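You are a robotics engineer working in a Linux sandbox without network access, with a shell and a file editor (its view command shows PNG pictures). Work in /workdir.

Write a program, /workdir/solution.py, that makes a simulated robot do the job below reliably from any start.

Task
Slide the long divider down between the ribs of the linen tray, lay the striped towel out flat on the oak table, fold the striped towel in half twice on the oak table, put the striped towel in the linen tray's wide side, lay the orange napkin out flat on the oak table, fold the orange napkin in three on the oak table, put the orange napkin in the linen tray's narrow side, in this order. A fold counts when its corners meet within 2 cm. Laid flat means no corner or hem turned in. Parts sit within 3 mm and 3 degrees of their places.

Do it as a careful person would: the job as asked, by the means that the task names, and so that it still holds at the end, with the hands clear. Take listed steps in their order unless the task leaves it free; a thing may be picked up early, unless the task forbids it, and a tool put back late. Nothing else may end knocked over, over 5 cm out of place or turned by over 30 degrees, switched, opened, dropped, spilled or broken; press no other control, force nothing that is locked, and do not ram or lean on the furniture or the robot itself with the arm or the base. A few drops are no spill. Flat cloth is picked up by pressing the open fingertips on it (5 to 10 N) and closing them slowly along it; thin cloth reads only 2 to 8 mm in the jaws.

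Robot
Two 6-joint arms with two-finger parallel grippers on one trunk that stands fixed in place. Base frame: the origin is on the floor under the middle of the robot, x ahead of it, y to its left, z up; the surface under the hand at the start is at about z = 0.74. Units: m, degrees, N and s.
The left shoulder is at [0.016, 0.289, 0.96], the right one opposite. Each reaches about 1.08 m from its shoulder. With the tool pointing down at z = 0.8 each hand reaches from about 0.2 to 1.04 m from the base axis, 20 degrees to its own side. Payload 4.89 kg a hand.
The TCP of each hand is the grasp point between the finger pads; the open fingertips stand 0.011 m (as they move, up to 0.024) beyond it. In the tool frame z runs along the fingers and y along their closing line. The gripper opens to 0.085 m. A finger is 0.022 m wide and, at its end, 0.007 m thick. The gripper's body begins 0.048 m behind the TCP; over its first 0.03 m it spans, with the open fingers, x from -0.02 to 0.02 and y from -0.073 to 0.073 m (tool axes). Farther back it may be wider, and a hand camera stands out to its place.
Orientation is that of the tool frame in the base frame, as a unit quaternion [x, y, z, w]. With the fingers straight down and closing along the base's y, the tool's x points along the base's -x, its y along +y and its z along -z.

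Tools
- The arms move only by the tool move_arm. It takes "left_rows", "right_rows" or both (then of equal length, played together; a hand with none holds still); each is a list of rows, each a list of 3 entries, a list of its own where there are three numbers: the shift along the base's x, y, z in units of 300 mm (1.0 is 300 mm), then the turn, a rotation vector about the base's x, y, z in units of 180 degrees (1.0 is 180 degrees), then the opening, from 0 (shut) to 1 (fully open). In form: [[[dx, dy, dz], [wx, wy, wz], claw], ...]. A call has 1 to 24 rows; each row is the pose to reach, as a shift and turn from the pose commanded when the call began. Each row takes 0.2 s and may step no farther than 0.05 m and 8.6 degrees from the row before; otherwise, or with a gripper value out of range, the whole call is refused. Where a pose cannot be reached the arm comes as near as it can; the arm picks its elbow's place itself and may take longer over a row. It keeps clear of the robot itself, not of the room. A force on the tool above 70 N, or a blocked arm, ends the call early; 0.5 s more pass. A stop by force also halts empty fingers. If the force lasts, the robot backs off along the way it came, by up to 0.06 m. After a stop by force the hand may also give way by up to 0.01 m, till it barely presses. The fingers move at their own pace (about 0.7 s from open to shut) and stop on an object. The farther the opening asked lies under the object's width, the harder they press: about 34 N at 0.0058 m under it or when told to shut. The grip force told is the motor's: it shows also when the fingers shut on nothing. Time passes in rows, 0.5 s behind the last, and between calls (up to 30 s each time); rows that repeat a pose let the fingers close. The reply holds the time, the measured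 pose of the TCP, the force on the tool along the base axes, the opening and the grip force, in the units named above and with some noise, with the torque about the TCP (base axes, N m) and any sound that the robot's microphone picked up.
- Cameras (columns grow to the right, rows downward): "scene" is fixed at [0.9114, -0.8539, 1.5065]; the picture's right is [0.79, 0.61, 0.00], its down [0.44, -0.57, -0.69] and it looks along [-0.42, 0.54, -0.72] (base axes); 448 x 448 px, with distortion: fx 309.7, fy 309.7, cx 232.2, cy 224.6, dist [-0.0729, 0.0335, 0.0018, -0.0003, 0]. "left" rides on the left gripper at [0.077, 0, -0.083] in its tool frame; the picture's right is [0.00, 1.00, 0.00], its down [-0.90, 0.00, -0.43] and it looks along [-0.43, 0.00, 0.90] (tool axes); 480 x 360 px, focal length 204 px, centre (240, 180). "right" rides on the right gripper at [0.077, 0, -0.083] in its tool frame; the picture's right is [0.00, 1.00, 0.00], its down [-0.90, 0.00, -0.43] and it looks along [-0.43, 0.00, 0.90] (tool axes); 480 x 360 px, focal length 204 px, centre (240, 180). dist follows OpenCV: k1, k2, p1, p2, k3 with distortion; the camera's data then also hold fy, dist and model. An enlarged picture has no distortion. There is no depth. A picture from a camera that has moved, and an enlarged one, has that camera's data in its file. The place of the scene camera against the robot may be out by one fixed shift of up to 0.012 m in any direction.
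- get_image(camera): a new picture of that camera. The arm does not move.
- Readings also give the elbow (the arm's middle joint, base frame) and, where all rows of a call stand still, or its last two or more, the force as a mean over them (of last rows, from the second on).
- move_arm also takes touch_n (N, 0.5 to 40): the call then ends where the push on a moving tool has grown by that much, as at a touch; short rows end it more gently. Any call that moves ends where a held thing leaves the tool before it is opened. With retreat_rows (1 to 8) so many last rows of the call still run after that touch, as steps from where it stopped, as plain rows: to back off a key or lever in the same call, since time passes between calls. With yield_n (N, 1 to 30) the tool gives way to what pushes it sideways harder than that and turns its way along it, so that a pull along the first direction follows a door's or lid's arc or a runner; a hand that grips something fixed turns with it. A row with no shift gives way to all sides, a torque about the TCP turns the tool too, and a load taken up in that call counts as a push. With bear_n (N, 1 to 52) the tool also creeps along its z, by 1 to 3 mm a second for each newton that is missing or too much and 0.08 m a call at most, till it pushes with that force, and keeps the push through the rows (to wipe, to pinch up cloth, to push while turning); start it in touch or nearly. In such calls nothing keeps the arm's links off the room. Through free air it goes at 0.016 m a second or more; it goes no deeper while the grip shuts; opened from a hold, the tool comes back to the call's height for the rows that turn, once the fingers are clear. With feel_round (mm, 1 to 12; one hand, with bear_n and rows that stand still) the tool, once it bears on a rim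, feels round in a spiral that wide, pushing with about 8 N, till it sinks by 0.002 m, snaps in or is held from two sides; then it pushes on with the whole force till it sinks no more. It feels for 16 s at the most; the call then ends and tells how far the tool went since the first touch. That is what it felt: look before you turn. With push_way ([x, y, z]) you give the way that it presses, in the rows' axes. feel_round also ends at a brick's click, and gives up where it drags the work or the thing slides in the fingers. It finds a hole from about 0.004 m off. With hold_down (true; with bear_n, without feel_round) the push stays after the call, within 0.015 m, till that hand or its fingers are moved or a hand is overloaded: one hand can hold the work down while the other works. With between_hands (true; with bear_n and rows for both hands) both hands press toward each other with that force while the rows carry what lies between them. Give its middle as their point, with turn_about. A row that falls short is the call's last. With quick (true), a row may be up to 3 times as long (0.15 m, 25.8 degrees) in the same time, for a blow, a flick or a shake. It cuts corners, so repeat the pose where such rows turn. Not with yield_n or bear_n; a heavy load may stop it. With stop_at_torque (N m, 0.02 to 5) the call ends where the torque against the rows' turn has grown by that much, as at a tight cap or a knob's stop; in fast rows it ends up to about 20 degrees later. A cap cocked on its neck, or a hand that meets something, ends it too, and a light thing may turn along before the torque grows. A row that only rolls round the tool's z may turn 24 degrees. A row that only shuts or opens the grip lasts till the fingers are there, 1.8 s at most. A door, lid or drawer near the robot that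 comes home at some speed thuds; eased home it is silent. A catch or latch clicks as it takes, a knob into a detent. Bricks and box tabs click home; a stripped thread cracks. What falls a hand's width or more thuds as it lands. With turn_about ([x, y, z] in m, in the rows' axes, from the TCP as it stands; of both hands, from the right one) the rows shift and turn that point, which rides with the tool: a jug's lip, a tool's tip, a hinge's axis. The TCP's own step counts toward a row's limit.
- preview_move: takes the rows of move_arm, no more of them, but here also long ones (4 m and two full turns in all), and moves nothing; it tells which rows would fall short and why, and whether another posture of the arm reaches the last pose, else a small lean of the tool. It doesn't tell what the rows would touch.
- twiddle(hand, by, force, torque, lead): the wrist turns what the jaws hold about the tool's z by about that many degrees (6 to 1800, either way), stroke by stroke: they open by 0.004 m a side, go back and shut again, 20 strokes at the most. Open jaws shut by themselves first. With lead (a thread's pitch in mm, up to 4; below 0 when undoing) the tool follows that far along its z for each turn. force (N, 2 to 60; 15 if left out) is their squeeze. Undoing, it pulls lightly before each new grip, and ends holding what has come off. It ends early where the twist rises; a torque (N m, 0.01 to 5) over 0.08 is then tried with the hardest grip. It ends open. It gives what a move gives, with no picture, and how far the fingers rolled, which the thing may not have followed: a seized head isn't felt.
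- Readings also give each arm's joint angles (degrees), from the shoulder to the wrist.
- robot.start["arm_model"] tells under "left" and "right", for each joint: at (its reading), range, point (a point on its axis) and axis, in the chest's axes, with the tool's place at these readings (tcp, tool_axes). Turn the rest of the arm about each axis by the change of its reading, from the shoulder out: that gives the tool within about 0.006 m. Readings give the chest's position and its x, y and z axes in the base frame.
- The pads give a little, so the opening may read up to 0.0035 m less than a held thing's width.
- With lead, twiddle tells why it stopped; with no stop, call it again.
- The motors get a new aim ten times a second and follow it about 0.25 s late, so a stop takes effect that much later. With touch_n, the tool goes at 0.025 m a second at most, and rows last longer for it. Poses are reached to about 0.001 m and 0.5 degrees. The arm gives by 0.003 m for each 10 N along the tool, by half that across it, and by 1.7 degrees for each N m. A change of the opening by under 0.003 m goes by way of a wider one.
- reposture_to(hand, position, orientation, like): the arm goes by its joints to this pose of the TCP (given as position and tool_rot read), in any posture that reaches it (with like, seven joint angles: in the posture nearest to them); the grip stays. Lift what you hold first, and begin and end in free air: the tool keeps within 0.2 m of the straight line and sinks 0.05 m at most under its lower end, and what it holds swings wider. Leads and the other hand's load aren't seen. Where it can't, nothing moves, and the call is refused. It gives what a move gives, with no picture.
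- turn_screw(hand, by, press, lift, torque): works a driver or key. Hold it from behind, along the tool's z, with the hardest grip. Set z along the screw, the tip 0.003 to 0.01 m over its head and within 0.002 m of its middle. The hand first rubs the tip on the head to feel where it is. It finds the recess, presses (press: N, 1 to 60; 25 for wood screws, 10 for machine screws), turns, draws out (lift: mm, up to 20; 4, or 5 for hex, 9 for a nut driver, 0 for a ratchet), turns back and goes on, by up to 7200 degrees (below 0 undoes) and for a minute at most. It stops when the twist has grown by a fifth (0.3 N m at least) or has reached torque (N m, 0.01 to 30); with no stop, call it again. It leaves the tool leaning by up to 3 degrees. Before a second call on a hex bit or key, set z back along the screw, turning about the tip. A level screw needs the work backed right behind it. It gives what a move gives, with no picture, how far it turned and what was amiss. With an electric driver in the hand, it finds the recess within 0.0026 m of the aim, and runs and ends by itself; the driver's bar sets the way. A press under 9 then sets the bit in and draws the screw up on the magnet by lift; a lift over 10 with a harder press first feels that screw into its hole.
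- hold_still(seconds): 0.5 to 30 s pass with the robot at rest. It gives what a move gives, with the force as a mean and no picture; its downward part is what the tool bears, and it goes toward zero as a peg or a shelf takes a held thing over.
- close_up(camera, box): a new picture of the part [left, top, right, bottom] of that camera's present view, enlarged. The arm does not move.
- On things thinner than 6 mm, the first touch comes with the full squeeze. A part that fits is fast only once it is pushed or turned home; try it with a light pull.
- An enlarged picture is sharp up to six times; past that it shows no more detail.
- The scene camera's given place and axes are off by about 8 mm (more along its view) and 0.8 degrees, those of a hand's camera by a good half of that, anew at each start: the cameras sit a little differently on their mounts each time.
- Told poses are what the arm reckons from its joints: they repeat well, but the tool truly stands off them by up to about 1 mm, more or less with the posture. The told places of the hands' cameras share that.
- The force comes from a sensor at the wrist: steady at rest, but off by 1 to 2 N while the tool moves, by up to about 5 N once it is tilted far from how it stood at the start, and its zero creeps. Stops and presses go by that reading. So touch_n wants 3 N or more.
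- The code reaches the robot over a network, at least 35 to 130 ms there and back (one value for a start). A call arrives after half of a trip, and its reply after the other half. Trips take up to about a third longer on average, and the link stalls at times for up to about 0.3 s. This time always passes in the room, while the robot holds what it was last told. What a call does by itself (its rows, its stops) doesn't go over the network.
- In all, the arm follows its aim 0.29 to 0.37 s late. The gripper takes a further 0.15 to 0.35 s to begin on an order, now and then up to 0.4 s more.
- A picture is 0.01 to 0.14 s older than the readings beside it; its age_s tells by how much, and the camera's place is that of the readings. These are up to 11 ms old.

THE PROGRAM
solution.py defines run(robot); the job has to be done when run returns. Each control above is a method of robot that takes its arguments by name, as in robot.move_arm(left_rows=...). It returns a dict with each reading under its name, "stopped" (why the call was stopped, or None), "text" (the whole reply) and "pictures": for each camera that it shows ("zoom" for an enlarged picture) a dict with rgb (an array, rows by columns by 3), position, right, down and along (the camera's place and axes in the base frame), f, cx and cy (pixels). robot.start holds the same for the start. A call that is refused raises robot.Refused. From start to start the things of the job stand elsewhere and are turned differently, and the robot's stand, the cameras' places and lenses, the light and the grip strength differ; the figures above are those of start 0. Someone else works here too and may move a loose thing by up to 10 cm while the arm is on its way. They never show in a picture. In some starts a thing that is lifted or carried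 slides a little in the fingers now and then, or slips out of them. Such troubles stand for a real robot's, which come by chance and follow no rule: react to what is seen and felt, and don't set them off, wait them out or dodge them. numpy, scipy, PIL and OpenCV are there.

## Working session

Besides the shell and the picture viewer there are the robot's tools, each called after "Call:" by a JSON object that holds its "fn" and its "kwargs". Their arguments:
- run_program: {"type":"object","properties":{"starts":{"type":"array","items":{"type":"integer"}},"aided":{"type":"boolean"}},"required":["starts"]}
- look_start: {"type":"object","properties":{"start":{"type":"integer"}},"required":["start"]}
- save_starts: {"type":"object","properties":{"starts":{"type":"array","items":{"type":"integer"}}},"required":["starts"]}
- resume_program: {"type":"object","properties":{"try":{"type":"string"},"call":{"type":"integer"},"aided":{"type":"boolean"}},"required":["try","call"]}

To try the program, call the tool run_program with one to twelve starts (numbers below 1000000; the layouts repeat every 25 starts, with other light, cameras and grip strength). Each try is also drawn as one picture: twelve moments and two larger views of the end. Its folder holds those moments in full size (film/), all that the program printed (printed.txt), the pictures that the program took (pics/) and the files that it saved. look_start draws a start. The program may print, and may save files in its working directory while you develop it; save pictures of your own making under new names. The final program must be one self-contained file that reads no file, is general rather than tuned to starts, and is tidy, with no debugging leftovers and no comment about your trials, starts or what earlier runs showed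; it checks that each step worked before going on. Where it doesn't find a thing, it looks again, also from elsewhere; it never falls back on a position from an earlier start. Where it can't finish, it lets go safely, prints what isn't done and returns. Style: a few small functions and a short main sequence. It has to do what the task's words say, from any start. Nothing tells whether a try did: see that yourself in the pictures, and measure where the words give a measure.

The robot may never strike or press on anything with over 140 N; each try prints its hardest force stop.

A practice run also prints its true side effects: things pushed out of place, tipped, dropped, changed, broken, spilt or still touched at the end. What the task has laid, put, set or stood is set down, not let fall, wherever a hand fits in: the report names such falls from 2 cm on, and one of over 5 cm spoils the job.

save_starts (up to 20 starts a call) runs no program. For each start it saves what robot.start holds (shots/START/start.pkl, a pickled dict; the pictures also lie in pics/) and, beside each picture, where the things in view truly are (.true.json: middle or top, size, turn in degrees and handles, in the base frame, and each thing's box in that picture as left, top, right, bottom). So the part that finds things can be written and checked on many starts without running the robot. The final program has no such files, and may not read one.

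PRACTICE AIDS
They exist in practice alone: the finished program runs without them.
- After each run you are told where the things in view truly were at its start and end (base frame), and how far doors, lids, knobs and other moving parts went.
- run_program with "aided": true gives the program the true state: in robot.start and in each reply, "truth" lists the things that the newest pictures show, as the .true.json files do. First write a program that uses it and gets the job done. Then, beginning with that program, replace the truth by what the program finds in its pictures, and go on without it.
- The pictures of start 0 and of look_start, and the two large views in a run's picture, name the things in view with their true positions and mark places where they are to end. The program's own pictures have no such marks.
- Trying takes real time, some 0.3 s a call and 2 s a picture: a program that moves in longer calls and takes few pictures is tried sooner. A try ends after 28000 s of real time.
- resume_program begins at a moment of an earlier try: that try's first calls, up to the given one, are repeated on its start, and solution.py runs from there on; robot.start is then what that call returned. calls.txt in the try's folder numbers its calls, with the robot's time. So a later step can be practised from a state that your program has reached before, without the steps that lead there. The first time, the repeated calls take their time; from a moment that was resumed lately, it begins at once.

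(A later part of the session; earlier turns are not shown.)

```bash
cd /workdir/runs; for s in 2 3 5 6 14 9 11 23 1 4 12 15; do echo == $s $(head -1 011_start$s/log.txt); grep -e ERR -e SIDES -e ^ML -e '!' -e Error: -e ^done 011_start$s/log.txt | cut -c1-130; grep ^up 011_start$s/log.txt | sed 's/.* w=0.0*//; s/ gf=/:/' | tr '\n' ' '; echo; done
```

```text
== 2 {'gap': 0.04, 'kind': 'd', 'rel': 3, 'steps': 2}
SIDES [0.4344 0.2893 0.4083 0.2873] 0.98 0.758
ERR1 [ 0.005  0.017 -0.002] [ 0.068 -0.003 -0.002]
ML {'gap': 0.06, 'force': 5.0} 0.011 0.0084 [0.744 0.784]
   ! 124.8 stopped in row 4 (right hand): the held thing left the tool; the commanded pose is now the measured one
ML {'gap': 0.04, 'force': 10.0} -0.004 0.0399 [0.741 0.744]
ML {'gap': 0.06, 'force': 5.0} 0.011 0.0046 [0.74  0.814]
ML {'gap': 0.04, 'force': 5.0} 0.011 0.008 [0.741 0.766]
23:3.6 27:4.4 23:8.2 23:19.5 23:19.6 84:15.9 :16.7 46:20.0 8:19.6 
== 3 {'gap': 0.04, 'kind': 'd', 'rel': 0, 'steps': 1}
SIDES [0.3758 0.2934 0.4091 0.2866] 0.92 0.759
   ! 76.3 left hand out of reach, approached as far as the arm can: row 15 (row 15: joint 3 at its end (1 is at the shoulder); sho
SIDES [0.3141 0.2931 0.319  0.2902] 0.81 0.766
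SIDES [0.2693 0.295  0.3027 0.2956] 0.81 0.759
   ! 131.2 left hand out of reach, approached as far as the arm can: row 13 (row 13: joint 3 at its end (1 is at the shoulder); sh
SIDES [0.296  0.2921 0.248  0.2949] 0.77 0.761
   ! 154.2 stopped in row 2 (right hand): the held thing left the tool; the commanded pose is now the measured one
   ! 165.4 left hand out of reach, approached as far as the arm can: row 11 (row 11: joint 3 at its end (1 is at the shoulder); sh
ERR1 [ 0.108 -0.006 -0.003] [ 0.091 -0.013 -0.002]
ML {'gap': 0.06, 'force': 10.0} 0.011 0.0031 [0.741 0.753]
   ! 216.7 stops so far: 1, the hardest at 70 N | stopped in row 3 (right hand): the force on the tool passed its limit at 70 N (t
   ! 218.1 stops so far: 2, the hardest at 70 N | stopped in row 3 (right hand): the force on the tool passed its limit at 70 N (t
   ! 219.4 stops so far: 3, the hardest at 70 N | stopped in row 3 (right hand): the force on the tool passed its limit at 70 N (t
   ! 221.0 stops so far: 3, the hardest at 70 N
ML {'gap': 0.06, 'force': 20.0} 0.011 0.0056 [0.741 0.774]
   ! 222.3 stops so far: 3, the hardest at 70 N
   ! 223.5 stops so far: 3, the hardest at 70 N
   ! 224.7 stops so far: 3, the hardest at 70 N
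   ! 225.9 stops so far: 3, the hardest at 70 N
   ! 227.1 stops so far: 3, the hardest at 70 N
   ! 228.2 stops so far: 3, the hardest at 70 N
   ! 230.0 stops so far: 3, the hardest at 70 N
   ! 231.5 stops so far: 3, the hardest at 70 N
   ! 233.2 stops so far: 3, the hardest at 70 N
   ! 234.4 stops so far: 3, the hardest at 70 N
   ! 235.7 stops so far: 3, the hardest at 70 N
   ! 236.8 stops so far: 3, the hardest at 70 N
   ! 238.0 stops so far: 3, the hardest at 70 N
   ! 239.2 stops so far: 3, the hardest at 70 N
   ! 241.8 stops so far: 3, the hardest at 70 N
   ! 243.4 stops so far: 3, the hardest at 70 N
ML {'gap': 0.04, 'force': 5.0} 0.011 0.0028 [0.741 0.758]
   ! 244.7 stops so far: 3, the hardest at 70 N
   ! 245.9 stops so far: 3, the hardest at 70 N
   ! 247.1 stops so far: 3, the hardest at 70 N
   ! 248.9 stops so far: 3, the hardest at 70 N
   ! 250.3 stops so far: 3, the hardest at 70 N
   ! 252.2 stops so far: 3, the hardest at 70 N
   ! 253.4 stops so far: 3, the hardest at 70 N
   ! 254.6 stops so far: 3, the hardest at 70 N
   ! 255.8 stops so far: 3, the hardest at 70 N
   ! 257.0 stops so far: 3, the hardest at 70 N
   ! 258.2 stops so far: 3, the hardest at 70 N
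   ! 259.4 stops so far: 3, the hardest at 70 N
   ! 267.4 stops so far: 3, the hardest at 70 N
   ! 269.0 stops so far: 3, the hardest at 70 N
ML {'gap': 0.04, 'force': 10.0} 0.011 0.0028 [0.741 0.788]
   ! 270.2 stops so far: 3, the hardest at 70 N
   ! 271.4 stops so far: 3, the hardest at 70 N
   ! 272.6 stops so far: 3, the hardest at 70 N
   ! 273.8 stops so far: 3, the hardest at 70 N
   ! 275.0 stops so far: 3, the hardest at 70 N
   ! 276.2 stops so far: 3, the hardest at 70 N
   ! 278.0 stops so far: 3, the hardest at 70 N
   ! 279.4 stops so far: 3, the hardest at 70 N
25:9.2 2:33.8 28:3.6 25:8.8 2:33.6 2:34.2 17:33.4 25:14.5 2:33.8 3:0.1 :0.0 25:34.0 17:33.8 31:8.1 56:23.3 28:15.6 28:8.2 
== 5 {'gap': 0.04, 'kind': 'd', 'rel': 5, 'steps': 1}
SIDES [0.4445 0.293  0.3761 0.2872] 0.94 0.764
   ! 76.5 left hand out of reach, approached as far as the arm can: row 15 (row 15: joint 3 at its end (1 is at the shoulder); sho
SIDES [0.3921 0.295  0.356  0.2865] 0.86 0.762
SIDES [0.3768 0.2762 0.1787 0.2918] 0.78 0.762
   ! 138.7 left hand out of reach, approached as far as the arm can: row 14 (row 14: joint 3 at its end (1 is at the shoulder); sh
SIDES [0.3599 0.2593 0.1992 0.2796] 0.74 0.768
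   ! 151.2 left hand out of reach, approached as far as the arm can: row 8 (row 8: joint 3 at its end (1 is at the shoulder); shor
   ! 152.1 left hand out of reach, approached as far as the arm can: row 1 (row 1: joint 3 at its end (1 is at the shoulder); shor
   ! 153.1 left hand out of reach, approached as far as the arm can: row 1 (row 1: joint 3 at its end (1 is at the shoulder); shor
   ! 164.5 left hand out of reach, approached as far as the arm can: row 1 (row 1: joint 3 at its end (1 is at the shoulder); shor
   ! 176.0 left hand out of reach, approached as far as the arm can: row 1 (row 1: joint 3 at its end (1 is at the shoulder); shor
   ! 187.4 left hand out of reach, approached as far as the arm can: row 2 (row 2: joint 3 at its end (1 is at the shoulder); shor
ERR1 [ 0.106  0.003 -0.002] [ 0.077  0.003 -0.001]
   ! 218.8 stops so far: 1, the hardest at 70 N | stopped in row 3 (right hand): the force on the tool passed its limit at 70 N (t
   ! 220.4 stops so far: 2, the hardest at 70 N | stopped in row 3 (right hand): the force on the tool passed its limit at 70 N (t
   ! 222.2 stops so far: 3, the hardest at 70 N | stopped in row 3 (right hand): the force on the tool passed its limit at 70 N (t
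   ! 223.8 stops so far: 3, the hardest at 70 N
ML {'gap': 0.06, 'force': 20.0} 0.011 0.0027 [0.744 0.749]
   ! 225.0 stops so far: 3, the hardest at 70 N
   ! 226.2 stops so far: 3, the hardest at 70 N
   ! 227.3 stops so far: 3, the hardest at 70 N
   ! 228.5 stops so far: 3, the hardest at 70 N
   ! 229.7 stops so far: 3, the hardest at 70 N
   ! 230.9 stops so far: 3, the hardest at 70 N
   ! 233.3 stops so far: 3, the hardest at 70 N
   ! 234.7 stops so far: 3, the hardest at 70 N
   ! 236.5 stops so far: 3, the hardest at 70 N
   ! 237.7 stops so far: 3, the hardest at 70 N
   ! 238.8 stops so far: 3, the hardest at 70 N
   ! 240.0 stops so far: 3, the hardest at 70 N
   ! 241.2 stops so far: 3, the hardest at 70 N
   ! 249.2 stops so far: 3, the hardest at 70 N
   ! 250.8 stops so far: 3, the hardest at 70 N
ML {'gap': 0.06, 'force': 10.0} 0.011 0.0027 [0.741 0.75 ]
   ! 252.1 stops so far: 3, the hardest at 70 N
   ! 253.3 stops so far: 3, the hardest at 70 N
   ! 254.5 stops so far: 3, the hardest at 70 N
   ! 255.7 stops so far: 3, the hardest at 70 N
   ! 256.8 stops so far: 3, the hardest at 70 N
   ! 258.0 stops so far: 3, the hardest at 70 N
   ! 259.8 stops so far: 3, the hardest at 70 N
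   ! 261.2 stops so far: 3, the hardest at 70 N
   ! 262.9 stops so far: 3, the hardest at 70 N
   ! 264.1 stops so far: 3, the hardest at 70 N
   ! 265.3 stops so far: 3, the hardest at 70 N
   ! 266.5 stops so far: 3, the hardest at 70 N
   ! 267.7 stops so far: 3, the hardest at 70 N
   ! 275.4 stops so far: 3, the hardest at 70 N
   ! 277.0 stops so far: 3, the hardest at 70 N
ML {'gap': 0.06, 'force': 10.0} 0.011 0.0036 [0.755 0.762]
   ! 278.3 stops so far: 3, the hardest at 70 N
   ! 279.5 stops so far: 3, the hardest at 70 N
   ! 280.6 stops so far: 3, the hardest at 70 N
   ! 281.8 stops so far: 3, the hardest at 70 N
   ! 283.0 stops so far: 3, the hardest at 70 N
   ! 284.2 stops so far: 3, the hardest at 70 N
   ! 286.0 stops so far: 3, the hardest at 70 N
   ! 287.4 stops so far: 3, the hardest at 70 N
   ! 289.1 stops so far: 3, the hardest at 70 N
   ! 290.3 stops so far: 3, the hardest at 70 N
   ! 292.5 stops so far: 3, the hardest at 70 N
   ! 293.6 stops so far: 3, the hardest at 70 N
   ! 297.6 stops so far: 4, the hardest at 70 N | stopped in row 3 (right hand): the force on the tool passed its limit at 70 N (t
   ! 299.0 stops so far: 4, the hardest at 70 N
   ! 300.6 stops so far: 4, the hardest at 70 N
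ML {'gap': 0.06, 'force': 20.0} 0.011 0.012 [0.741 0.743]
   ! 301.8 stops so far: 4, the hardest at 70 N
   ! 303.0 stops so far: 4, the hardest at 70 N
   ! 304.2 stops so far: 4, the hardest at 70 N
   ! 305.4 stops so far: 4, the hardest at 70 N
   ! 306.5 stops so far: 4, the hardest at 70 N
   ! 307.7 stops so far: 4, the hardest at 70 N
   ! 309.5 stops so far: 4, the hardest at 70 N
   ! 310.9 stops so far: 4, the hardest at 70 N
24:6.6 24:8.2 24:33.6 27:8.5 21:33.3 21:33.8 21:33.5 24:34.1 21:34.1 :26.9 :27.3 :27.9 :28.2 21:33.9 21:33.5 27:34.4 27:6.3 36:7.5 12:30.9 
== 6 {'gap': 0.04, 'kind': 'd', 'rel': 0, 'steps': 2}
SIDES [0.3996 0.295  0.343  0.2791] 0.88 0.763
   ! 73.6 left hand out of reach, approached as far as the arm can: row 15 (row 15: joint 3 at its end (1 is at the shoulder); sho
SIDES [0.3942 0.2921 0.3158 0.2853] 0.85 0.761
SIDES [0.389  0.2904 0.2993 0.2881] 0.87 0.76
   ! 140.3 left hand out of reach, approached as far as the arm can: row 16 (row 16: joint 3 at its end (1 is at the shoulder); sh
SIDES [0.3381 0.2331 0.4202 0.291 ] 0.82 0.763
ERR1 [ 0.079 -0.005 -0.005] [0.087 0.067 0.003]
ML {'gap': 0.04, 'force': 10.0} -0.004 0.0025 [0.744 0.757]
ML {'gap': 0.04, 'force': 10.0} -0.004 0.0028 [0.741 0.783]
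ML {'gap': 0.06, 'force': 10.0} -0.004 0.0025 [0.743 0.783]
ML {'gap': 0.04, 'force': 20.0} -0.004 0.0039 [0.741 0.765]
25:7.3 25:5.1 28:8.1 25:5.8 25:10.2 28:13.3 28:5.4 28:5.5 11:5.3 25:29.2 2:2.7 2:28.9 25:4.0 28:11.4 25:5.1 39:6.3 
== 14 {'gap': 0.04, 'kind': 'd', 'rel': 3, 'steps': 3}
SIDES [0.4455 0.2842 0.3762 0.284 ] 0.93 0.761
   ! 83.7 left hand out of reach, approached as far as the arm can: row 15 (row 15: joint 3 at its end (1 is at the shoulder); sho
SIDES [0.348  0.2799 0.2966 0.2835] 0.76 0.766
SIDES [0.4031 0.2916 0.3112 0.2809] 0.87 0.763
   ! 145.8 left hand out of reach, approached as far as the arm can: row 13 (row 13: joint 3 at its end (1 is at the shoulder); sh
SIDES [0.33   0.2791 0.2761 0.2806] 0.77 0.764
   ! 166.3 stopped in row 2 (right hand): the held thing left the tool; the commanded pose is now the measured one
   ! 183.1 left hand out of reach, approached as far as the arm can: row 9 (row 9: joint 3 at its end (1 is at the shoulder); shor
ERR1 [0.028 0.01  0.   ] [ 0.069 -0.001  0.011]
ML {'gap': 0.04, 'force': 10.0} 0.011 0.0021 [0.753 0.746]
ML {'gap': 0.04, 'force': 20.0} 0.011 0.0024 [0.744 0.749]
ML {'gap': 0.04, 'force': 5.0} 0.011 0.0024 [0.754 0.747]
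   ! 281.0 stopped in row 4 (right hand): the held thing left the tool; the commanded pose is now the measured one
ML {'gap': 0.04, 'force': 20.0} -0.004 0.0399 [0.751 0.745]
27:8.9 21:23.7 24:24.0 27:5.4 24:23.8 24:23.4 21:23.7 24:23.9 15:24.1 24:23.6 :19.5 21:23.4 21:23.9 24:23.9 24:23.7 :19.8 
== 9 {'gap': 0.036, 'kind': 'diag', 'rel': 3, 'roll': 0, 'steps': 2}
SIDES [0.3871 0.2931 0.3931 0.2913] 0.91 0.759
   ! 78.8 left hand out of reach, approached as far as the arm can: row 17 (row 17: joint 3 at its end (1 is at the shoulder); sho
SIDES [0.3069 0.2828 0.3787 0.2903] 0.84 0.766
SIDES [0.203  0.2909 0.3457 0.2962] 0.78 0.756
   ! 143.0 left hand out of reach, approached as far as the arm can: row 15 (row 15: joint 3 at its end (1 is at the shoulder); sh
SIDES [0.2813 0.2761 0.323  0.2938] 0.81 0.76
   ! 182.9 stopped in row 13 (left hand): the held thing left the tool; the commanded pose is now the measured one
ERR1 [-0.119 -0.071  0.008] [-0.083  0.067  0.014]
ML {'gap': 0.06, 'force': 5.0} 0.011 0.0043 [0.775 0.741]
ML {'gap': 0.06, 'force': 10.0} 0.011 0.0605 [0.758 0.741]
ML {'gap': 0.04, 'force': 5.0} -0.004 0.0053 [0.776 0.741]
   ! 273.1 stopped in row 3 (right hand): the held thing left the tool; the commanded pose is now the measured one
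ML {'gap': 0.06, 'force': 10.0} 0.011 0.06 [0.76  0.741]
19:44.9 24:6.1 24:13.9 24:16.6 24:18.2 19:19.2 24:11.4 24:14.5 19:17.5 :25.6 19:12.2 12:28.9 43:44.8 :36.1 53:9.5 7:0.0 
== 11 {'gap': 0.036, 'kind': 'diag', 'rel': 0, 'roll': 25, 'steps': 2}
SIDES [0.4469 0.293  0.4293 0.2827] 0.99 0.751
   ! 98.8 stopped in row 2 (left hand): the held thing left the tool; the commanded pose is now the measured one
RuntimeError: no grip
22:6.3 22:13.6 3:6.0 4:0.1 :25.5 :24.3 7:35.8 4:0.1 11:35.8 
== 23 {'gap': 0.032, 'kind': 'small', 'rel': 3, 'roll': 20, 'steps': 2}
SIDES [0.3801 0.291  0.3881 0.2912] 0.9 0.76
   ! 71.9 left hand out of reach, approached as far as the arm can: row 16 (row 16: joint 3 at its end (1 is at the shoulder); sho
SIDES [0.333  0.2881 0.304  0.2893] 0.8 0.769
   ! 105.0 stopped in row 19 (left hand): the held thing left the tool; the commanded pose is now the measured one
SIDES [0.1949 0.2903 0.2718 0.2957] 0.76 0.761
   ! 128.3 left hand out of reach, approached as far as the arm can: row 14 (row 14: joint 3 at its end (1 is at the shoulder); sh
SIDES [0.2561 0.254  0.3437 0.2884] 0.8 0.769
   ! 157.6 stopped in row 8 (right hand): the held thing left the tool; the commanded pose is now the measured one
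ERR1 [-0.053  0.004 -0.001] [-0.152  0.016  0.01 ]
ML {'gap': 0.04, 'force': 10.0} 0.011 0.0399 [0.75  0.741]
ML {'gap': 0.06, 'force': 20.0} 0.011 0.006 [0.773 0.741]
   ! 219.7 stopped in row 4 (right hand): the held thing left the tool; the commanded pose is now the measured one
ML {'gap': 0.04, 'force': 20.0} 0.011 0.0399 [0.751 0.741]
ML {'gap': 0.04, 'force': 20.0} 0.011 0.0069 [0.755 0.741]
24:21.7 24:5.7 27:5.2 27:2.7 27:8.4 12:2.3 33:4.6 24:21.8 24:21.0 21:22.1 21:4.6 :17.8 6:16.3 :0.2 69:16.9 
== 1 {'nap': 1, 'gap': 0.04, 'kind': 'd', 'rel': 3, 'steps': 2}
SIDES [0.1256 0.2642 0.2583 0.246 ] 0.65 0.774
SIDES [0.2004 0.2644 0.2739 0.274 ] 0.89 0.758
SIDES [0.2198 0.27   0.2018 0.2714] 0.86 0.76
SIDES [0.1862 0.2501 0.2297 0.2713] 0.87 0.755
done [[[0.626, -0.301, 0.741], [0.606, -0.059, 0.741], [0.54, -0.041, 0.741], [0.567, -0.306, 0.75]], 0.763, 0.43]
ML {'gap': 0.04, 'force': 20.0} -0.004 0.0015 [0.741 0.741]
ML {'gap': 0.04, 'force': 10.0} 0.011 0.0019 [0.76  0.743]
ML {'gap': 0.04, 'force': 10.0} 0.011 0.0015 [0.783 0.741]
ML {'gap': 0.06, 'force': 10.0} 0.011 0.0028 [0.78  0.745]
28:6.4 19:10.4 31:8.7 25:3.5 19:13.4 19:14.3 25:5.7 25:5.3 25:4.9 15:12.6 25:6.0 15:34.9 19:11.4 15:34.4 28:11.8 
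== 4 {'nap': 1, 'gap': 0.04, 'kind': 'd', 'rel': 0, 'steps': 1}
SIDES [0.1285 0.2635 0.2308 0.233 ] 0.67 0.771
SIDES [0.2271 0.2738 0.2005 0.2473] 0.86 0.771
SIDES [0.2333 0.2754 0.2669 0.2482] 0.96 0.758
SIDES [0.2019 0.271  0.2101 0.2626] 0.87 0.757
done [[[0.58, -0.265, 0.744], [0.671, -0.044, 0.741], [0.549, 0.017, 0.743], [0.542, -0.246, 0.748]], 0.769, 0.34]
ML {'gap': 0.04, 'force': 5.0} -0.004 0.0032 [0.741 0.742]
ML {'gap': 0.06, 'force': 20.0} 0.011 0.002 [0.741 0.747]
ML {'gap': 0.06, 'force': 20.0} -0.004 0.0048 [0.78  0.743]
ML {'gap': 0.04, 'force': 5.0} 0.011 0.0028 [0.755 0.741]
24:14.9 2:34.9 44:4.9 24:6.6 24:4.9 24:9.9 16:34.3 24:3.3 24:4.0 16:35.0 16:34.7 32:4.7 2:34.6 48:4.3 28:34.8 
== 12 {'nap': 1, 'gap': 0.036, 'kind': 'diag', 'rel': 3, 'roll': 25, 'steps': 2}
SIDES [0.2163 0.2652 0.2579 0.2715] 0.85 0.77
SIDES [0.267  0.268  0.2694 0.277 ] 0.98 0.75
   ! 100.2 stopped in row 2 (left hand): the held thing left the tool; the commanded pose is now the measured one
   ! 140.6 stopped in row 2 (right hand): the held thing left the tool; the commanded pose is now the measured one
   ! 166.8 stopped in row 2 (right hand): the held thing left the tool; the commanded pose is now the measured one
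RuntimeError: no grip
29:8.7 19:19.6 112:18.2 19:19.9 24:2.8 :16.2 19:20.0 24:2.9 24:2.9 4:0.1 :0.2 :16.1 
== 15 {'nap': 1, 'gap': 0.032, 'kind': 'small', 'rel': 0, 'roll': 25, 'steps': 2}
SIDES [0.1342 0.2635 0.221  0.2657] 0.78 0.759
SIDES [0.2335 0.265  0.2033 0.271 ] 0.87 0.767
SIDES [0.2031 0.2642 0.217  0.2687] 0.85 0.767
SIDES [0.1967 0.2563 0.188  0.2702] 0.77 0.77
done [[[0.519, -0.285, 0.742], [0.481, -0.058, 0.778], [0.448, -0.011, 0.741], [0.558, -0.255, 0.741]], 0.787, 0.37]
ML {'gap': 0.04, 'force': 20.0} 0.011 0.002 [0.783 0.741]
ML {'gap': 0.04, 'force': 20.0} 0.011 0.004 [0.77  0.743]
ML {'gap': 0.06, 'force': 20.0} -0.004 0.002 [0.823 0.741]
ML {'gap': 0.06, 'force': 10.0} -0.004 0.0036 [0.789 0.762]
24:19.7 2:18.0 88:38.2 2:12.6 2:12.1 2:9.8 24:8.2 2:6.4 24:9.4 2:11.8 12:44.0 16:38.1 2:44.2 2:43.9 4:4.3 2:43.5 36:10.6 
```

```bash
cd /workdir && ls && ls dev runs && cat dev/base.py && cat dev/cloth1.py
```

```text
dev
pics
runs
shots
solution.py
start0
dev:
base.py
cloth1.py
e1.py
e2.py
e3.py
e4.py
e5.py
e6.py
e7.py
mont.py

runs:
002_start1
004_start0
005_start0
006_start0
007_start0
007_start22
007_start4
007_start9
008_start0
008_start18
008_start19
008_start5
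009_start0
009_start1
009_start10
009_start11
009_start12
009_start16
009_start2
009_start3
009_start5
009_start6
009_start7
009_start8
010_start0
010_start1
010_start12
010_start18
010_start19
010_start2
010_start23
010_start5
010_start9
011_start1
011_start11
011_start12
011_start14
011_start15
011_start2
011_start23
011_start3
011_start4
011_start5
011_start6
011_start9
import time, pickle
import numpy as np
import cv2
from scipy.spatial.transform import Rotation as Rot

HANDS = ("left", "right")
DOWN = Rot.from_quat([0, 1, 0, 0])
UP = np.array([0, 0, 1.0])
TIP = 0.024
TABLE = 0.74
CAM = np.array([0.077, 0, -0.083])
np.set_printoptions(precision=4, suppress=True, linewidth=200)

def log(*a):
    with open("log.txt", "a") as f: print(*a, file=f)

def tool(yaw=0.0, pitch=0.0):
    return Rot.from_euler("yz", [-pitch, yaw], degrees=True) * DOWN
def unit(v):
    return np.asarray(v, float) / np.linalg.norm(v)
def heading(v):
    return np.degrees(np.arctan2(v[1], v[0]))
def at(p, z):
    return np.array([p[0], p[1], z], float)
def view(c, yaw, pitch):
    r = tool(yaw, pitch)
    return (np.array(c) - r.apply(CAM), r, 1.0)
def tipat(p, r, c=None):
    return (np.array(p) - r.apply([0, 0, TIP]), r, c)
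def truth(rep):
    return {x["name"]: x for x in (rep.get("truth") or [])}

class Bot:
    def __init__(s, robot):
        s.r = robot
        s.last = robot.start
        s.claw = {h: (0.0 if s.last[h + "_gripper_force"] > 5 else min(1.0, max(0, s.width(h) / 0.085))) for h in HANDS}
        s.n = 0
        s.scene = robot.get_image(camera="scene")["pictures"]["scene"]
    def pos(s, h): return np.array(s.last[h + "_position"])
    def rot(s, h): return Rot.from_quat(s.last[h + "_tool_rot"])
    def tip(s, h): return s.pos(h) + s.rot(h).apply([0, 0, TIP])
    def width(s, h): return s.last[h + "_gripper_width"]
    def go(s, *ways, step=0.045, rows=1, hold=0, **kw):
        """ways: dicts hand -> (pos, rot, claw)"""
        now = {h: (s.pos(h), s.rot(h), s.claw[h]) for h in ways[0]}
        path = []
        for way in ways:
            goal = {h: tuple(a if a is not None else b for a, b in zip(tuple(way[h]) + (None, None), now[h])) for h in now}
            turn = {h: (goal[h][1] * now[h][1].inv()).as_rotvec() for h in now}
            n = int(np.ceil(max(max(np.linalg.norm(goal[h][0] - now[h][0]) / step, np.degrees(np.linalg.norm(turn[h])) / 7.5, rows) for h in now)))
            for t in np.arange(1, n + 1) / n:
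                path.append({h: (now[h][0] + t * (goal[h][0] - now[h][0]), Rot.from_rotvec(t * turn[h]) * now[h][1], now[h][2] + t * (goal[h][2] - now[h][2])) for h in now})
            now = path[-1]
        path += [path[-1]] * hold
        for i in range(0, len(path), 24):
            part = path[i:i + 24]
            args = {h + "_rows": [[((w[h][0] - s.pos(h)) / 0.3).tolist(), ((w[h][1] * s.rot(h).inv()).as_rotvec() / np.pi).tolist(), float(np.clip(w[h][2], 0, 1))] for w in part] for h in now}
            s.last = s.r.move_arm(**args, **kw)
            for h in now: s.claw[h] = part[-1][h][2]
            extra = [l for l in s.last["text"].split("\n") if not l.startswith(("left_", "right_", "chest", "time", "left joints", "right joints"))]
            if extra: log("   !", s.last["time"], " | ".join(extra)[:260])
            if s.last["stopped"]: break
            if "out of reach" in s.last["text"]: return "short"
        return s.last["stopped"]
    def keep(s, name, rep):
        pickle.dump(rep, open(f"{s.n:02d}_{name}.pkl", "wb")); s.n += 1
        return rep
    def pic(s, cam, name=""):
        return s.keep(cam + name, s.r.get_image(camera=cam))
    def zoom(s, cam, box, name=""):
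        return s.keep(cam + "z" + name, s.r.close_up(camera=cam, box=[int(b) for b in box]))
    def say(s, tag, *hs):
        l = s.last
        for h in hs:
            log(f"{tag}: t={l['time']} {h[0]} tip={s.tip(h)} F={l[h+'_contact_force']} w={l[h+'_gripper_width']} gf={l[h+'_gripper_force']}")
    def show(s, name, tag, c, rad=0.27):
        p = s.scene; d = np.array(c) - p["position"]; z = d @ p["along"]
        u, v, r = p["cx"] + p["f"] * (d @ p["right"]) / z, p["cy"] + p["f"] * (d @ p["down"]) / z, p["f"] * rad / z
        rep = s.r.close_up(camera="scene", box=[int(np.clip(x, 0, 448)) for x in (u - r, v - 0.75 * r, u + r, v + 0.75 * r)])
        cv2.imwrite(f"s{s.n:02d}_{tag}.png", rep["pictures"]["zoom"]["rgb"][..., ::-1]); s.n += 1
        t = truth(rep).get(name)
        log(tag, t and [t[k] for k in ("own_corners", "top_z", "lies_open")])
        return t
X = np.array([1.0, 0, 0]); Y = np.array([0, 1.0, 0])
def snap(b, h, tag=""):
    cv2.imwrite(f"s{b.n:02d}_{h}{tag}.png", b.r.get_image(camera=h)["pictures"][h]["rgb"][..., ::-1]); b.n += 1
def Rz(a): return Rot.from_euler("z", a, degrees=True)
def press(b, hs, force):
    for k in range(5):
        b.go({h: (None,) for h in hs}, rows=2, bear_n=force)
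        if all(b.last[h + "_contact_force"][2] > force * 0.72 for h in hs): break
def pinch(b, grips, gap=0.04, force=9.5, tries=3, steps=2, lift=0.02):
    """grips: hand -> (pinch centre, outward dir, rot)"""
    hs = list(grips)
    def pose(z): return {h: tipat(at(grips[h][0] - grips[h][1] * 0.006 * attempt, z), grips[h][2], gap / 0.085) for h in hs}
    attempt = 0
    b.go(pose(TABLE + 0.07))
    for attempt in range(tries):
        b.go(pose(TABLE + 0.03), pose(TABLE + 0.007))
        press(b, hs, force); b.say("bear", *hs)
        for k in range(3):
            if not b.go({h: (None, None, 0.0) for h in hs}, rows=steps, bear_n=force): break
        b.go({h: (b.pos(h) + UP * lift,) for h in hs}, step=0.012); b.say("up", *hs)
        hs = [h for h in hs if b.width(h) < 0.0012]
        if not hs: return True
        b.go({h: (None, None, gap / 0.085) for h in hs})
    if tries > 1: raise RuntimeError("no grip")

def edge_grips(a, c, centre, s, side, lean):
    """a: left corner, c: right corner"""
    v = unit(at(a - c, 0)); u = np.cross(v, UP)
    if u @ (a - centre) < 0: u = -u
    return {"left": (at(a - u * s - v * side, TABLE), u, tool(heading(-v), lean[0])), "right": (at(c - u * s + v * side, TABLE), u, tool(heading(v), lean[1]))}

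def unpinch(b, hs, u, gap, force):
    if force:
        press(b, hs, force)
        b.go({h: (b.pos(h) + u * gap / 2, None, gap / 0.085) for h in hs}, rows=4, hold=1, bear_n=force)
        b.go({h: (b.pos(h) + UP * 0.1,) for h in hs})
    else:
        b.go({h: (None, None, gap / 0.085) for h in hs})
        b.go({h: (b.pos(h) + UP * 0.004 + u * 0.05,) for h in hs}, {h: (b.pos(h) + UP * 0.1 + u * 0.03,) for h in hs}, step=0.025)

def hang(b, grips, top, u, length):
    mid = np.mean([g[0] for g in grips.values()], 0); u0 = next(iter(grips.values()))[1]
    turn = Rz(heading(u) - heading(u0))
    def pose(p, z, T=turn): return {h: tipat(at(p + T.apply(g[0] - mid), TABLE + z), T * g[2]) for h, g in grips.items()}
    b.go(pose((mid + top) / 2, length * 0.7, Rot.identity()), pose(top, length + 0.03), step=0.035, hold=3); b.say("hang", *grips)
    return pose

def corners(b, name):
    return np.array(truth(b.last)[name]["own_corners"])
def top_view(b, name, tag):
    c = corners(b, name).mean(0)
    b.go({"left": tipat([0.5, max(c[1] + 0.42, 0.1), 0.95], tool(-90, 10)), "right": view([max(0.42, c[0]), c[1] - 0.05, 1.06], 90, -5)})
    snap(b, "right", tag)
    return b.show(name, tag, c)
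```

```bash
cd /workdir && cat dev/e7.py && cat dev/mont.py && ls runs/011_start2 | head -80
```

```text
VAR = {0.662: dict(gap=0.04, kind="d", rel=3, steps=2),   #2
       0.657: dict(gap=0.04, kind="d", rel=0, steps=1),  #3
       0.619: dict(gap=0.04, kind="d", rel=5, steps=1),  #5
       0.73: dict(gap=0.04, kind="d", rel=0, steps=2),   #6
       0.704: dict(gap=0.04, kind="d", rel=3, steps=3),   #14
       0.712: dict(gap=0.036, kind="diag", rel=3, roll=0, steps=2),  #9
       0.593: dict(gap=0.036, kind="diag", rel=0, roll=25, steps=2),  #11
       0.633: dict(gap=0.032, kind="small", rel=3, roll=20, steps=2),  #23
       0.653: dict(nap=1, gap=0.04, kind="d", rel=3, steps=2),  #1
       0.746: dict(nap=1, gap=0.04, kind="d", rel=0, steps=1),  #4
       0.663: dict(nap=1, gap=0.036, kind="diag", rel=3, roll=25, steps=2),  #12
       0.715: dict(nap=1, gap=0.032, kind="small", rel=0, roll=25, steps=2)}  #15
LEAN = (10, 5)
def order(c, e):
    return e if (c[e[0]] - c[e[1]]) @ [0.4, 1, 0] > 0 else e[::-1]
def flatten(b, V, N, L, ctr, first):
    for k in range(4):
        c = corners(b, N); e = order(c, (3, 2) if k % 2 == 0 else (0, 1))
        g = edge_grips(c[e[0]], c[e[1]], c.mean(0), 0.031, 0.022, LEAN)
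        b.go({h: tipat(at(g[h][0], 0.86), g[h][2]) for h in g})
        pinch(b, g, 0.04, steps=V["steps"])
        u = X * np.sign(g["left"][1][0]); H = L - 0.05; end = ctr + u * (L / 2 - 0.05)
        pose = hang(b, g, end - u * (H + 0.03), u, H)
        b.go(pose(end - u * 0.04, 0.03), pose(end, 0.006), step=0.03); b.say("laid", *g)
        unpinch(b, HANDS, u, 0.04, V["rel"])
        t = b.show(N, "flat", ctr); c = corners(b, N)
        log("SIDES", np.linalg.norm(c - np.roll(c, 1, 0), axis=1), t["lies_open"], t["top_z"])
        if t["lies_open"] > 0.96: return
def over(b, V, N, e, target, ctr):
    c = corners(b, N); e = order(c, e); gap = V["gap"]
    g = edge_grips(c[e[0]], c[e[1]], ctr, gap / 2 + 0.007, 0.02, LEAN if V["kind"] == "small" else (0, 0))
    u = g["left"][1]; v = unit(at(c[e[0]] - c[e[1]], 0)); out = {"left": v, "right": -v}; spin = {h: 0 for h in g}
    back = {h: u * (gap + 0.007) - out[h] * 0.02 for h in g}
    if V["kind"] == "diag":
        for h, i in zip(HANDS, e):
            d = unit(u + out[h]); a = np.degrees(np.arcsin(np.cross(u, d)[2]))
            g[h] = (at(c[i] - d * (gap / 2 + 0.016), TABLE), d, Rz(a) * g[h][2]); spin[h] = -2 * a
            back[h] = unit(u - out[h]) * (gap + 0.016)
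    b.go({h: tipat(at(g[h][0], 0.84), g[h][2]) for h in g})
    pinch(b, g, gap, steps=V["steps"])
    def way(t):
        w = {}
        for (h, (p, d, r)), q in zip(g.items(), target()):
            q = q + back[h]; f = (1 - np.cos(np.pi * t)) / 2
            z = TABLE + max(0.016 + 0.35 * np.linalg.norm(at(q - p, 0)) * np.sin(np.pi * t) ** 1.5, 0.025 if t < 0.5 else 0)
            w[h] = tipat(at(p + (q - p) * f, z), Rz(spin[h] * f) * Rot.from_rotvec(np.cross(d, UP) * np.radians(V["roll"]) * f) * r)
        return w
    ts = np.linspace(0, 1, 13)[1:]
    b.go(*[way(t) for t in ts[:8]], step=0.03)
    b.go(*[way(t) for t in ts[8:]], step=0.02); b.say("end", *g); b.show(N, "end", ctr); snap(b, "right", "end")
    b.go({h: (None, None, 0.3) for h in g})
    b.go({h: (b.pos(h) + UP * 0.006 - unit(back[h]) * 0.035,) for h in g}, {h: tipat(b.tip(h) + UP * 0.1, g[h][2]) for h in g}, step=0.02)
def drape(b, V, N, L, n, ctr):
    c = corners(b, N); e = (0, 1) if c[0][0] > c[3][0] else (2, 3); f = order(c, (2, 3) if e == (0, 1) else (0, 1)); e = order(c, e)
    g = edge_grips(c[e[0]], c[e[1]], c.mean(0), 0.031, 0.022, LEAN)
    b.go({h: tipat(at(g[h][0], 0.86), g[h][2]) for h in g})
    pinch(b, g, 0.04, steps=V["steps"])
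    u = X; s = 0.051; H = L - s; P = L / n; d = u * (-1) ** (n - 1)
    p0 = ctr - d * P / 2
    pose = hang(b, g, p0 - d * 0.04, u, H); log("hung", corners(b, N).tolist())
    b.go(pose(p0 + d * 0.02, H - 0.01), pose(p0 + d * (P + 0.02), H - P), step=0.02); b.show(N, "p1", ctr); snap(b, "right", "p1")
    p0 = at(corners(b, N)[list(f)].mean(0), 0)
    if n == 2:
        b.go(pose(p0 + d * (s + 0.03), 0.035), step=0.02); b.show(N, "p2", ctr)
        p0 = at(corners(b, N)[list(f)].mean(0), 0)
        b.go(pose(p0 + d * s, 0.009), step=0.015)
    else:
        b.go(pose(p0, H - 2 * P + 0.005), step=0.015); b.show(N, "p2", ctr); snap(b, "right", "p2")
        b.go(pose(p0 + d * (P - s), 0.012), step=0.01)
    b.show(N, "end", ctr); snap(b, "right", "end")
    unpinch(b, HANDS, u, 0.04, V["rel"])
def trials(b, N, rng, places):
    for k in range(4):
        p, u, ids = places(k)
        W = dict(gap=float(rng.choice([0.04, 0.06])), force=float(rng.choice([5, 10, 20]))); m = float(rng.choice([0.011, 0.011, -0.004]))
        r = Rot.from_rotvec(np.cross(UP, u) * np.radians(5 if m < 0 else 0)) * tool(0)
        pinch(b, {"right": (p - u * (W["gap"] / 2 + m), u, r)}, tries=1, steps=3, lift=0.04, **W)
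        log("ML", W, m, b.width("right"), corners(b, N)[ids, 2]); snap(b, "right", "ml"); b.show(N, "ml", p, 0.15)
        b.go({"right": tipat(at(b.tip("right"), TABLE + 0.01), tool(0))}); unpinch(b, ["right"], u * 0.3, W["gap"], 3)
def towel(b, V, rng):
    N = "striped towel"
    c = corners(b, N); m = (c[0] + c[1]) / 2
    pinch(b, {"right": (m + 0.03 * X, -X, tool(90))}, 0.07, steps=4)
    b.go({"right": tipat([0.43, m[1] + 0.02, 0.76], tool(90))}, step=0.04)
    b.go({"right": (None, None, 0.6)})
    b.go({"right": (b.pos("right") + UP * 0.06,)})
    b.go({"right": tipat([0.55, m[1] - 0.1, 0.87], tool(90)), "left": tipat([0.55, m[1] + 0.3, 0.92], tool(-90, 10))})
    ctr = np.array([0.56, m[1] + 0.01, 0.76])
    flatten(b, V, N, 0.415, ctr, 0)
    c = corners(b, N); near, far = ((0, 1), (2, 3)) if c[0][0] < c[3][0] else ((2, 3), (0, 1))
    if V["kind"] == "d": drape(b, V, N, 0.415, 2, ctr - X * 0.03)
    else: over(b, V, N, near, lambda: corners(b, N)[list(order(c, far))], ctr)
    t = top_view(b, N, "fold1"); c = corners(b, N); log(t); log("ERR1", c[0] - c[3], c[1] - c[2])
    def places(k):
        c = corners(b, N); ids = [0, 3] if k % 2 else [1, 2]; sg = np.sign(c[ids[0]][1] - c[:, 1].mean())
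        return np.array([c[ids, 0].min() - 0.022, sg * (sg * c[ids, 1]).min(), 0]), Y * sg, ids
    trials(b, N, rng, places)
def napkin(b, V, rng):
    N = "orange napkin"
    c = corners(b, N); d = unit(at(c[2] - c[3], 0)); m = (c[0] + c[3]) / 2 + d * 0.05
    pinch(b, {"right": (m, -X, tool(heading(d)))}, 0.06, steps=3)
    b.go({"right": tipat(at(m - [0.1, 0.02, 0], 0.76), tool(25))}, {"right": tipat([0.47, m[1] - 0.25, 0.76], tool(60))}, step=0.04)
    b.go({"right": (None, None, 0.6)})
    b.go({"right": (b.pos("right") + UP * 0.06,)})
    top_view(b, N, "dragged"); ctr = np.array([0.55, m[1] - 0.1, 0.76]); L = 0.263
    flatten(b, V, N, L, ctr, 0)
    c = corners(b, N); near, far = ((0, 1), (2, 3)) if c[0][0] < c[3][0] else ((2, 3), (0, 1))
    if V["kind"] == "d": drape(b, V, N, L, 3, ctr)
    else:
        over(b, V, N, near, lambda: corners(b, N)[list(order(c, far))] - X * L / 3, c.mean(0))
        b.show(N, "fold1", ctr)
        over(b, V, N, far, lambda: corners(b, N)[list(order(c, near))] - X * (L / 3 - 0.008), c.mean(0))
    t = top_view(b, N, "done"); log(t)
    def places(k):
        c = corners(b, N); ids = [0, 3] if k % 2 else [1, 2]; sg = np.sign(c[ids[0]][1] - c[:, 1].mean())
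        return np.array([c[ids, 0].mean(), sg * (sg * c[ids, 1]).min(), 0]), Y * sg, ids
    trials(b, N, rng, places)
def run(robot):
    b = Bot(robot); t0 = time.time()
    V = VAR[truth(robot.start)["linen tray"]["centre"][0]]; log(V)
    rng = np.random.default_rng(int(1e4 * robot.start["left_position"][0]))
    try: (napkin if V.get("nap") else towel)(b, V, rng)
    except Exception as e:
        import traceback; log(traceback.format_exc()); print(repr(e))
    print(time.time() - t0)
import sys,glob,os
from PIL import Image, ImageDraw
out=sys.argv[1]; cols=int(sys.argv[2]); fs=sys.argv[3:]
ims=[Image.open(f).convert('RGB') for f in fs]
sc=float(os.environ.get('SC',1))
ims=[i.resize((int(i.width*sc),int(i.height*sc)),Image.LANCZOS) for i in ims]
w=max(i.width for i in ims);h=max(i.height for i in ims)
M=Image.new('RGB',(w*cols,h*((len(ims)+cols-1)//cols)))
for k,(i,f) in enumerate(zip(ims,fs)):
    ImageDraw.Draw(i).text((2,2),'/'.join(f.replace('/pics','').split('/')[-2:]),fill=(255,255,0))
    M.paste(i,(w*(k%cols),h*(k//cols)))
M.save(out)
calls.txt
film
film.png
log.txt
pics
printed.txt
s00_flat.png
s01_p1.png
s02_rightp1.png
s03_p2.png
s04_end.png
s05_rightend.png
s06_rightfold1.png
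s07_fold1.png
s08_rightml.png
s09_ml.png
s10_rightml.png
s11_ml.png
s12_rightml.png
s13_ml.png
s14_rightml.png
s15_ml.png
solution.py
```

```bash
cd /workdir && ls runs/011_start1/s*.png runs/011_start4/s*.png runs/011_start12/s*.png runs/011_start15/s*.png | tr '\n' ' '; SC=0.7 python3 dev/mont.py /tmp/m.png 5 $(ls runs/011_start{1,4,12,15}/s*{rightdragged,_flat}.png | sort); SC=0.7 python3 dev/mont.py /tmp/m2.png 4 runs/011_start2/s*.png
```

```text
runs/011_start1/s00_rightdragged.png runs/011_start1/s01_dragged.png runs/011_start1/s02_flat.png runs/011_start1/s03_flat.png runs/011_start1/s04_flat.png runs/011_start1/s05_flat.png runs/011_start1/s06_p1.png runs/011_start1/s07_rightp1.png runs/011_start1/s08_p2.png runs/011_start1/s09_rightp2.png runs/011_start1/s10_end.png runs/011_start1/s11_rightend.png runs/011_start1/s12_rightdone.png runs/011_start1/s13_done.png runs/011_start1/s14_rightml.png runs/011_start1/s15_ml.png runs/011_start1/s16_rightml.png runs/011_start1/s17_ml.png runs/011_start1/s18_rightml.png runs/011_start1/s19_ml.png runs/011_start1/s20_rightml.png runs/011_start1/s21_ml.png runs/011_start12/s00_rightdragged.png runs/011_start12/s01_dragged.png runs/011_start12/s02_flat.png runs/011_start12/s03_flat.png runs/011_start12/s04_end.png runs/011_start12/s05_rightend.png runs/011_start12/s06_fold1.png runs/011_start15/s00_rightdragged.png runs/011_start15/s01_dragged.png runs/011_start15/s02_flat.png runs/011_start15/s03_flat.png runs/011_start15/s04_flat.png runs/011_start15/s05_flat.png runs/011_start15/s06_end.png runs/011_start15/s07_rightend.png runs/011_start15/s08_fold1.png runs/011_start15/s09_end.png runs/011_start15/s10_rightend.png runs/011_start15/s11_rightdone.png runs/011_start15/s12_done.png runs/011_start15/s13_rightml.png runs/011_start15/s14_ml.png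 runs/011_start15/s15_rightml.png runs/011_start15/s16_ml.png runs/011_start15/s17_rightml.png runs/011_start15/s18_ml.png runs/011_start15/s19_rightml.png runs/011_start15/s20_ml.png runs/011_start4/s00_rightdragged.png runs/011_start4/s01_dragged.png runs/011_start4/s02_flat.png runs/011_start4/s03_flat.png runs/011_start4/s04_flat.png runs/011_start4/s05_flat.png runs/011_start4/s06_p1.png runs/011_start4/s07_rightp1.png runs/011_start4/s08_p2.png runs/011_start4/s09_rightp2.png runs/011_start4/s10_end.png runs/011_start4/s11_rightend.png runs/011_start4/s12_rightdone.png runs/011_start4/s13_done.png runs/011_start4/s14_rightml.png runs/011_start4/s15_ml.png runs/011_start4/s16_rightml.png runs/011_start4/s17_ml.png runs/011_start4/s18_rightml.png runs/011_start4/s19_ml.png runs/011_start4/s20_rightml.png runs/011_start4/s21_ml.png 
```

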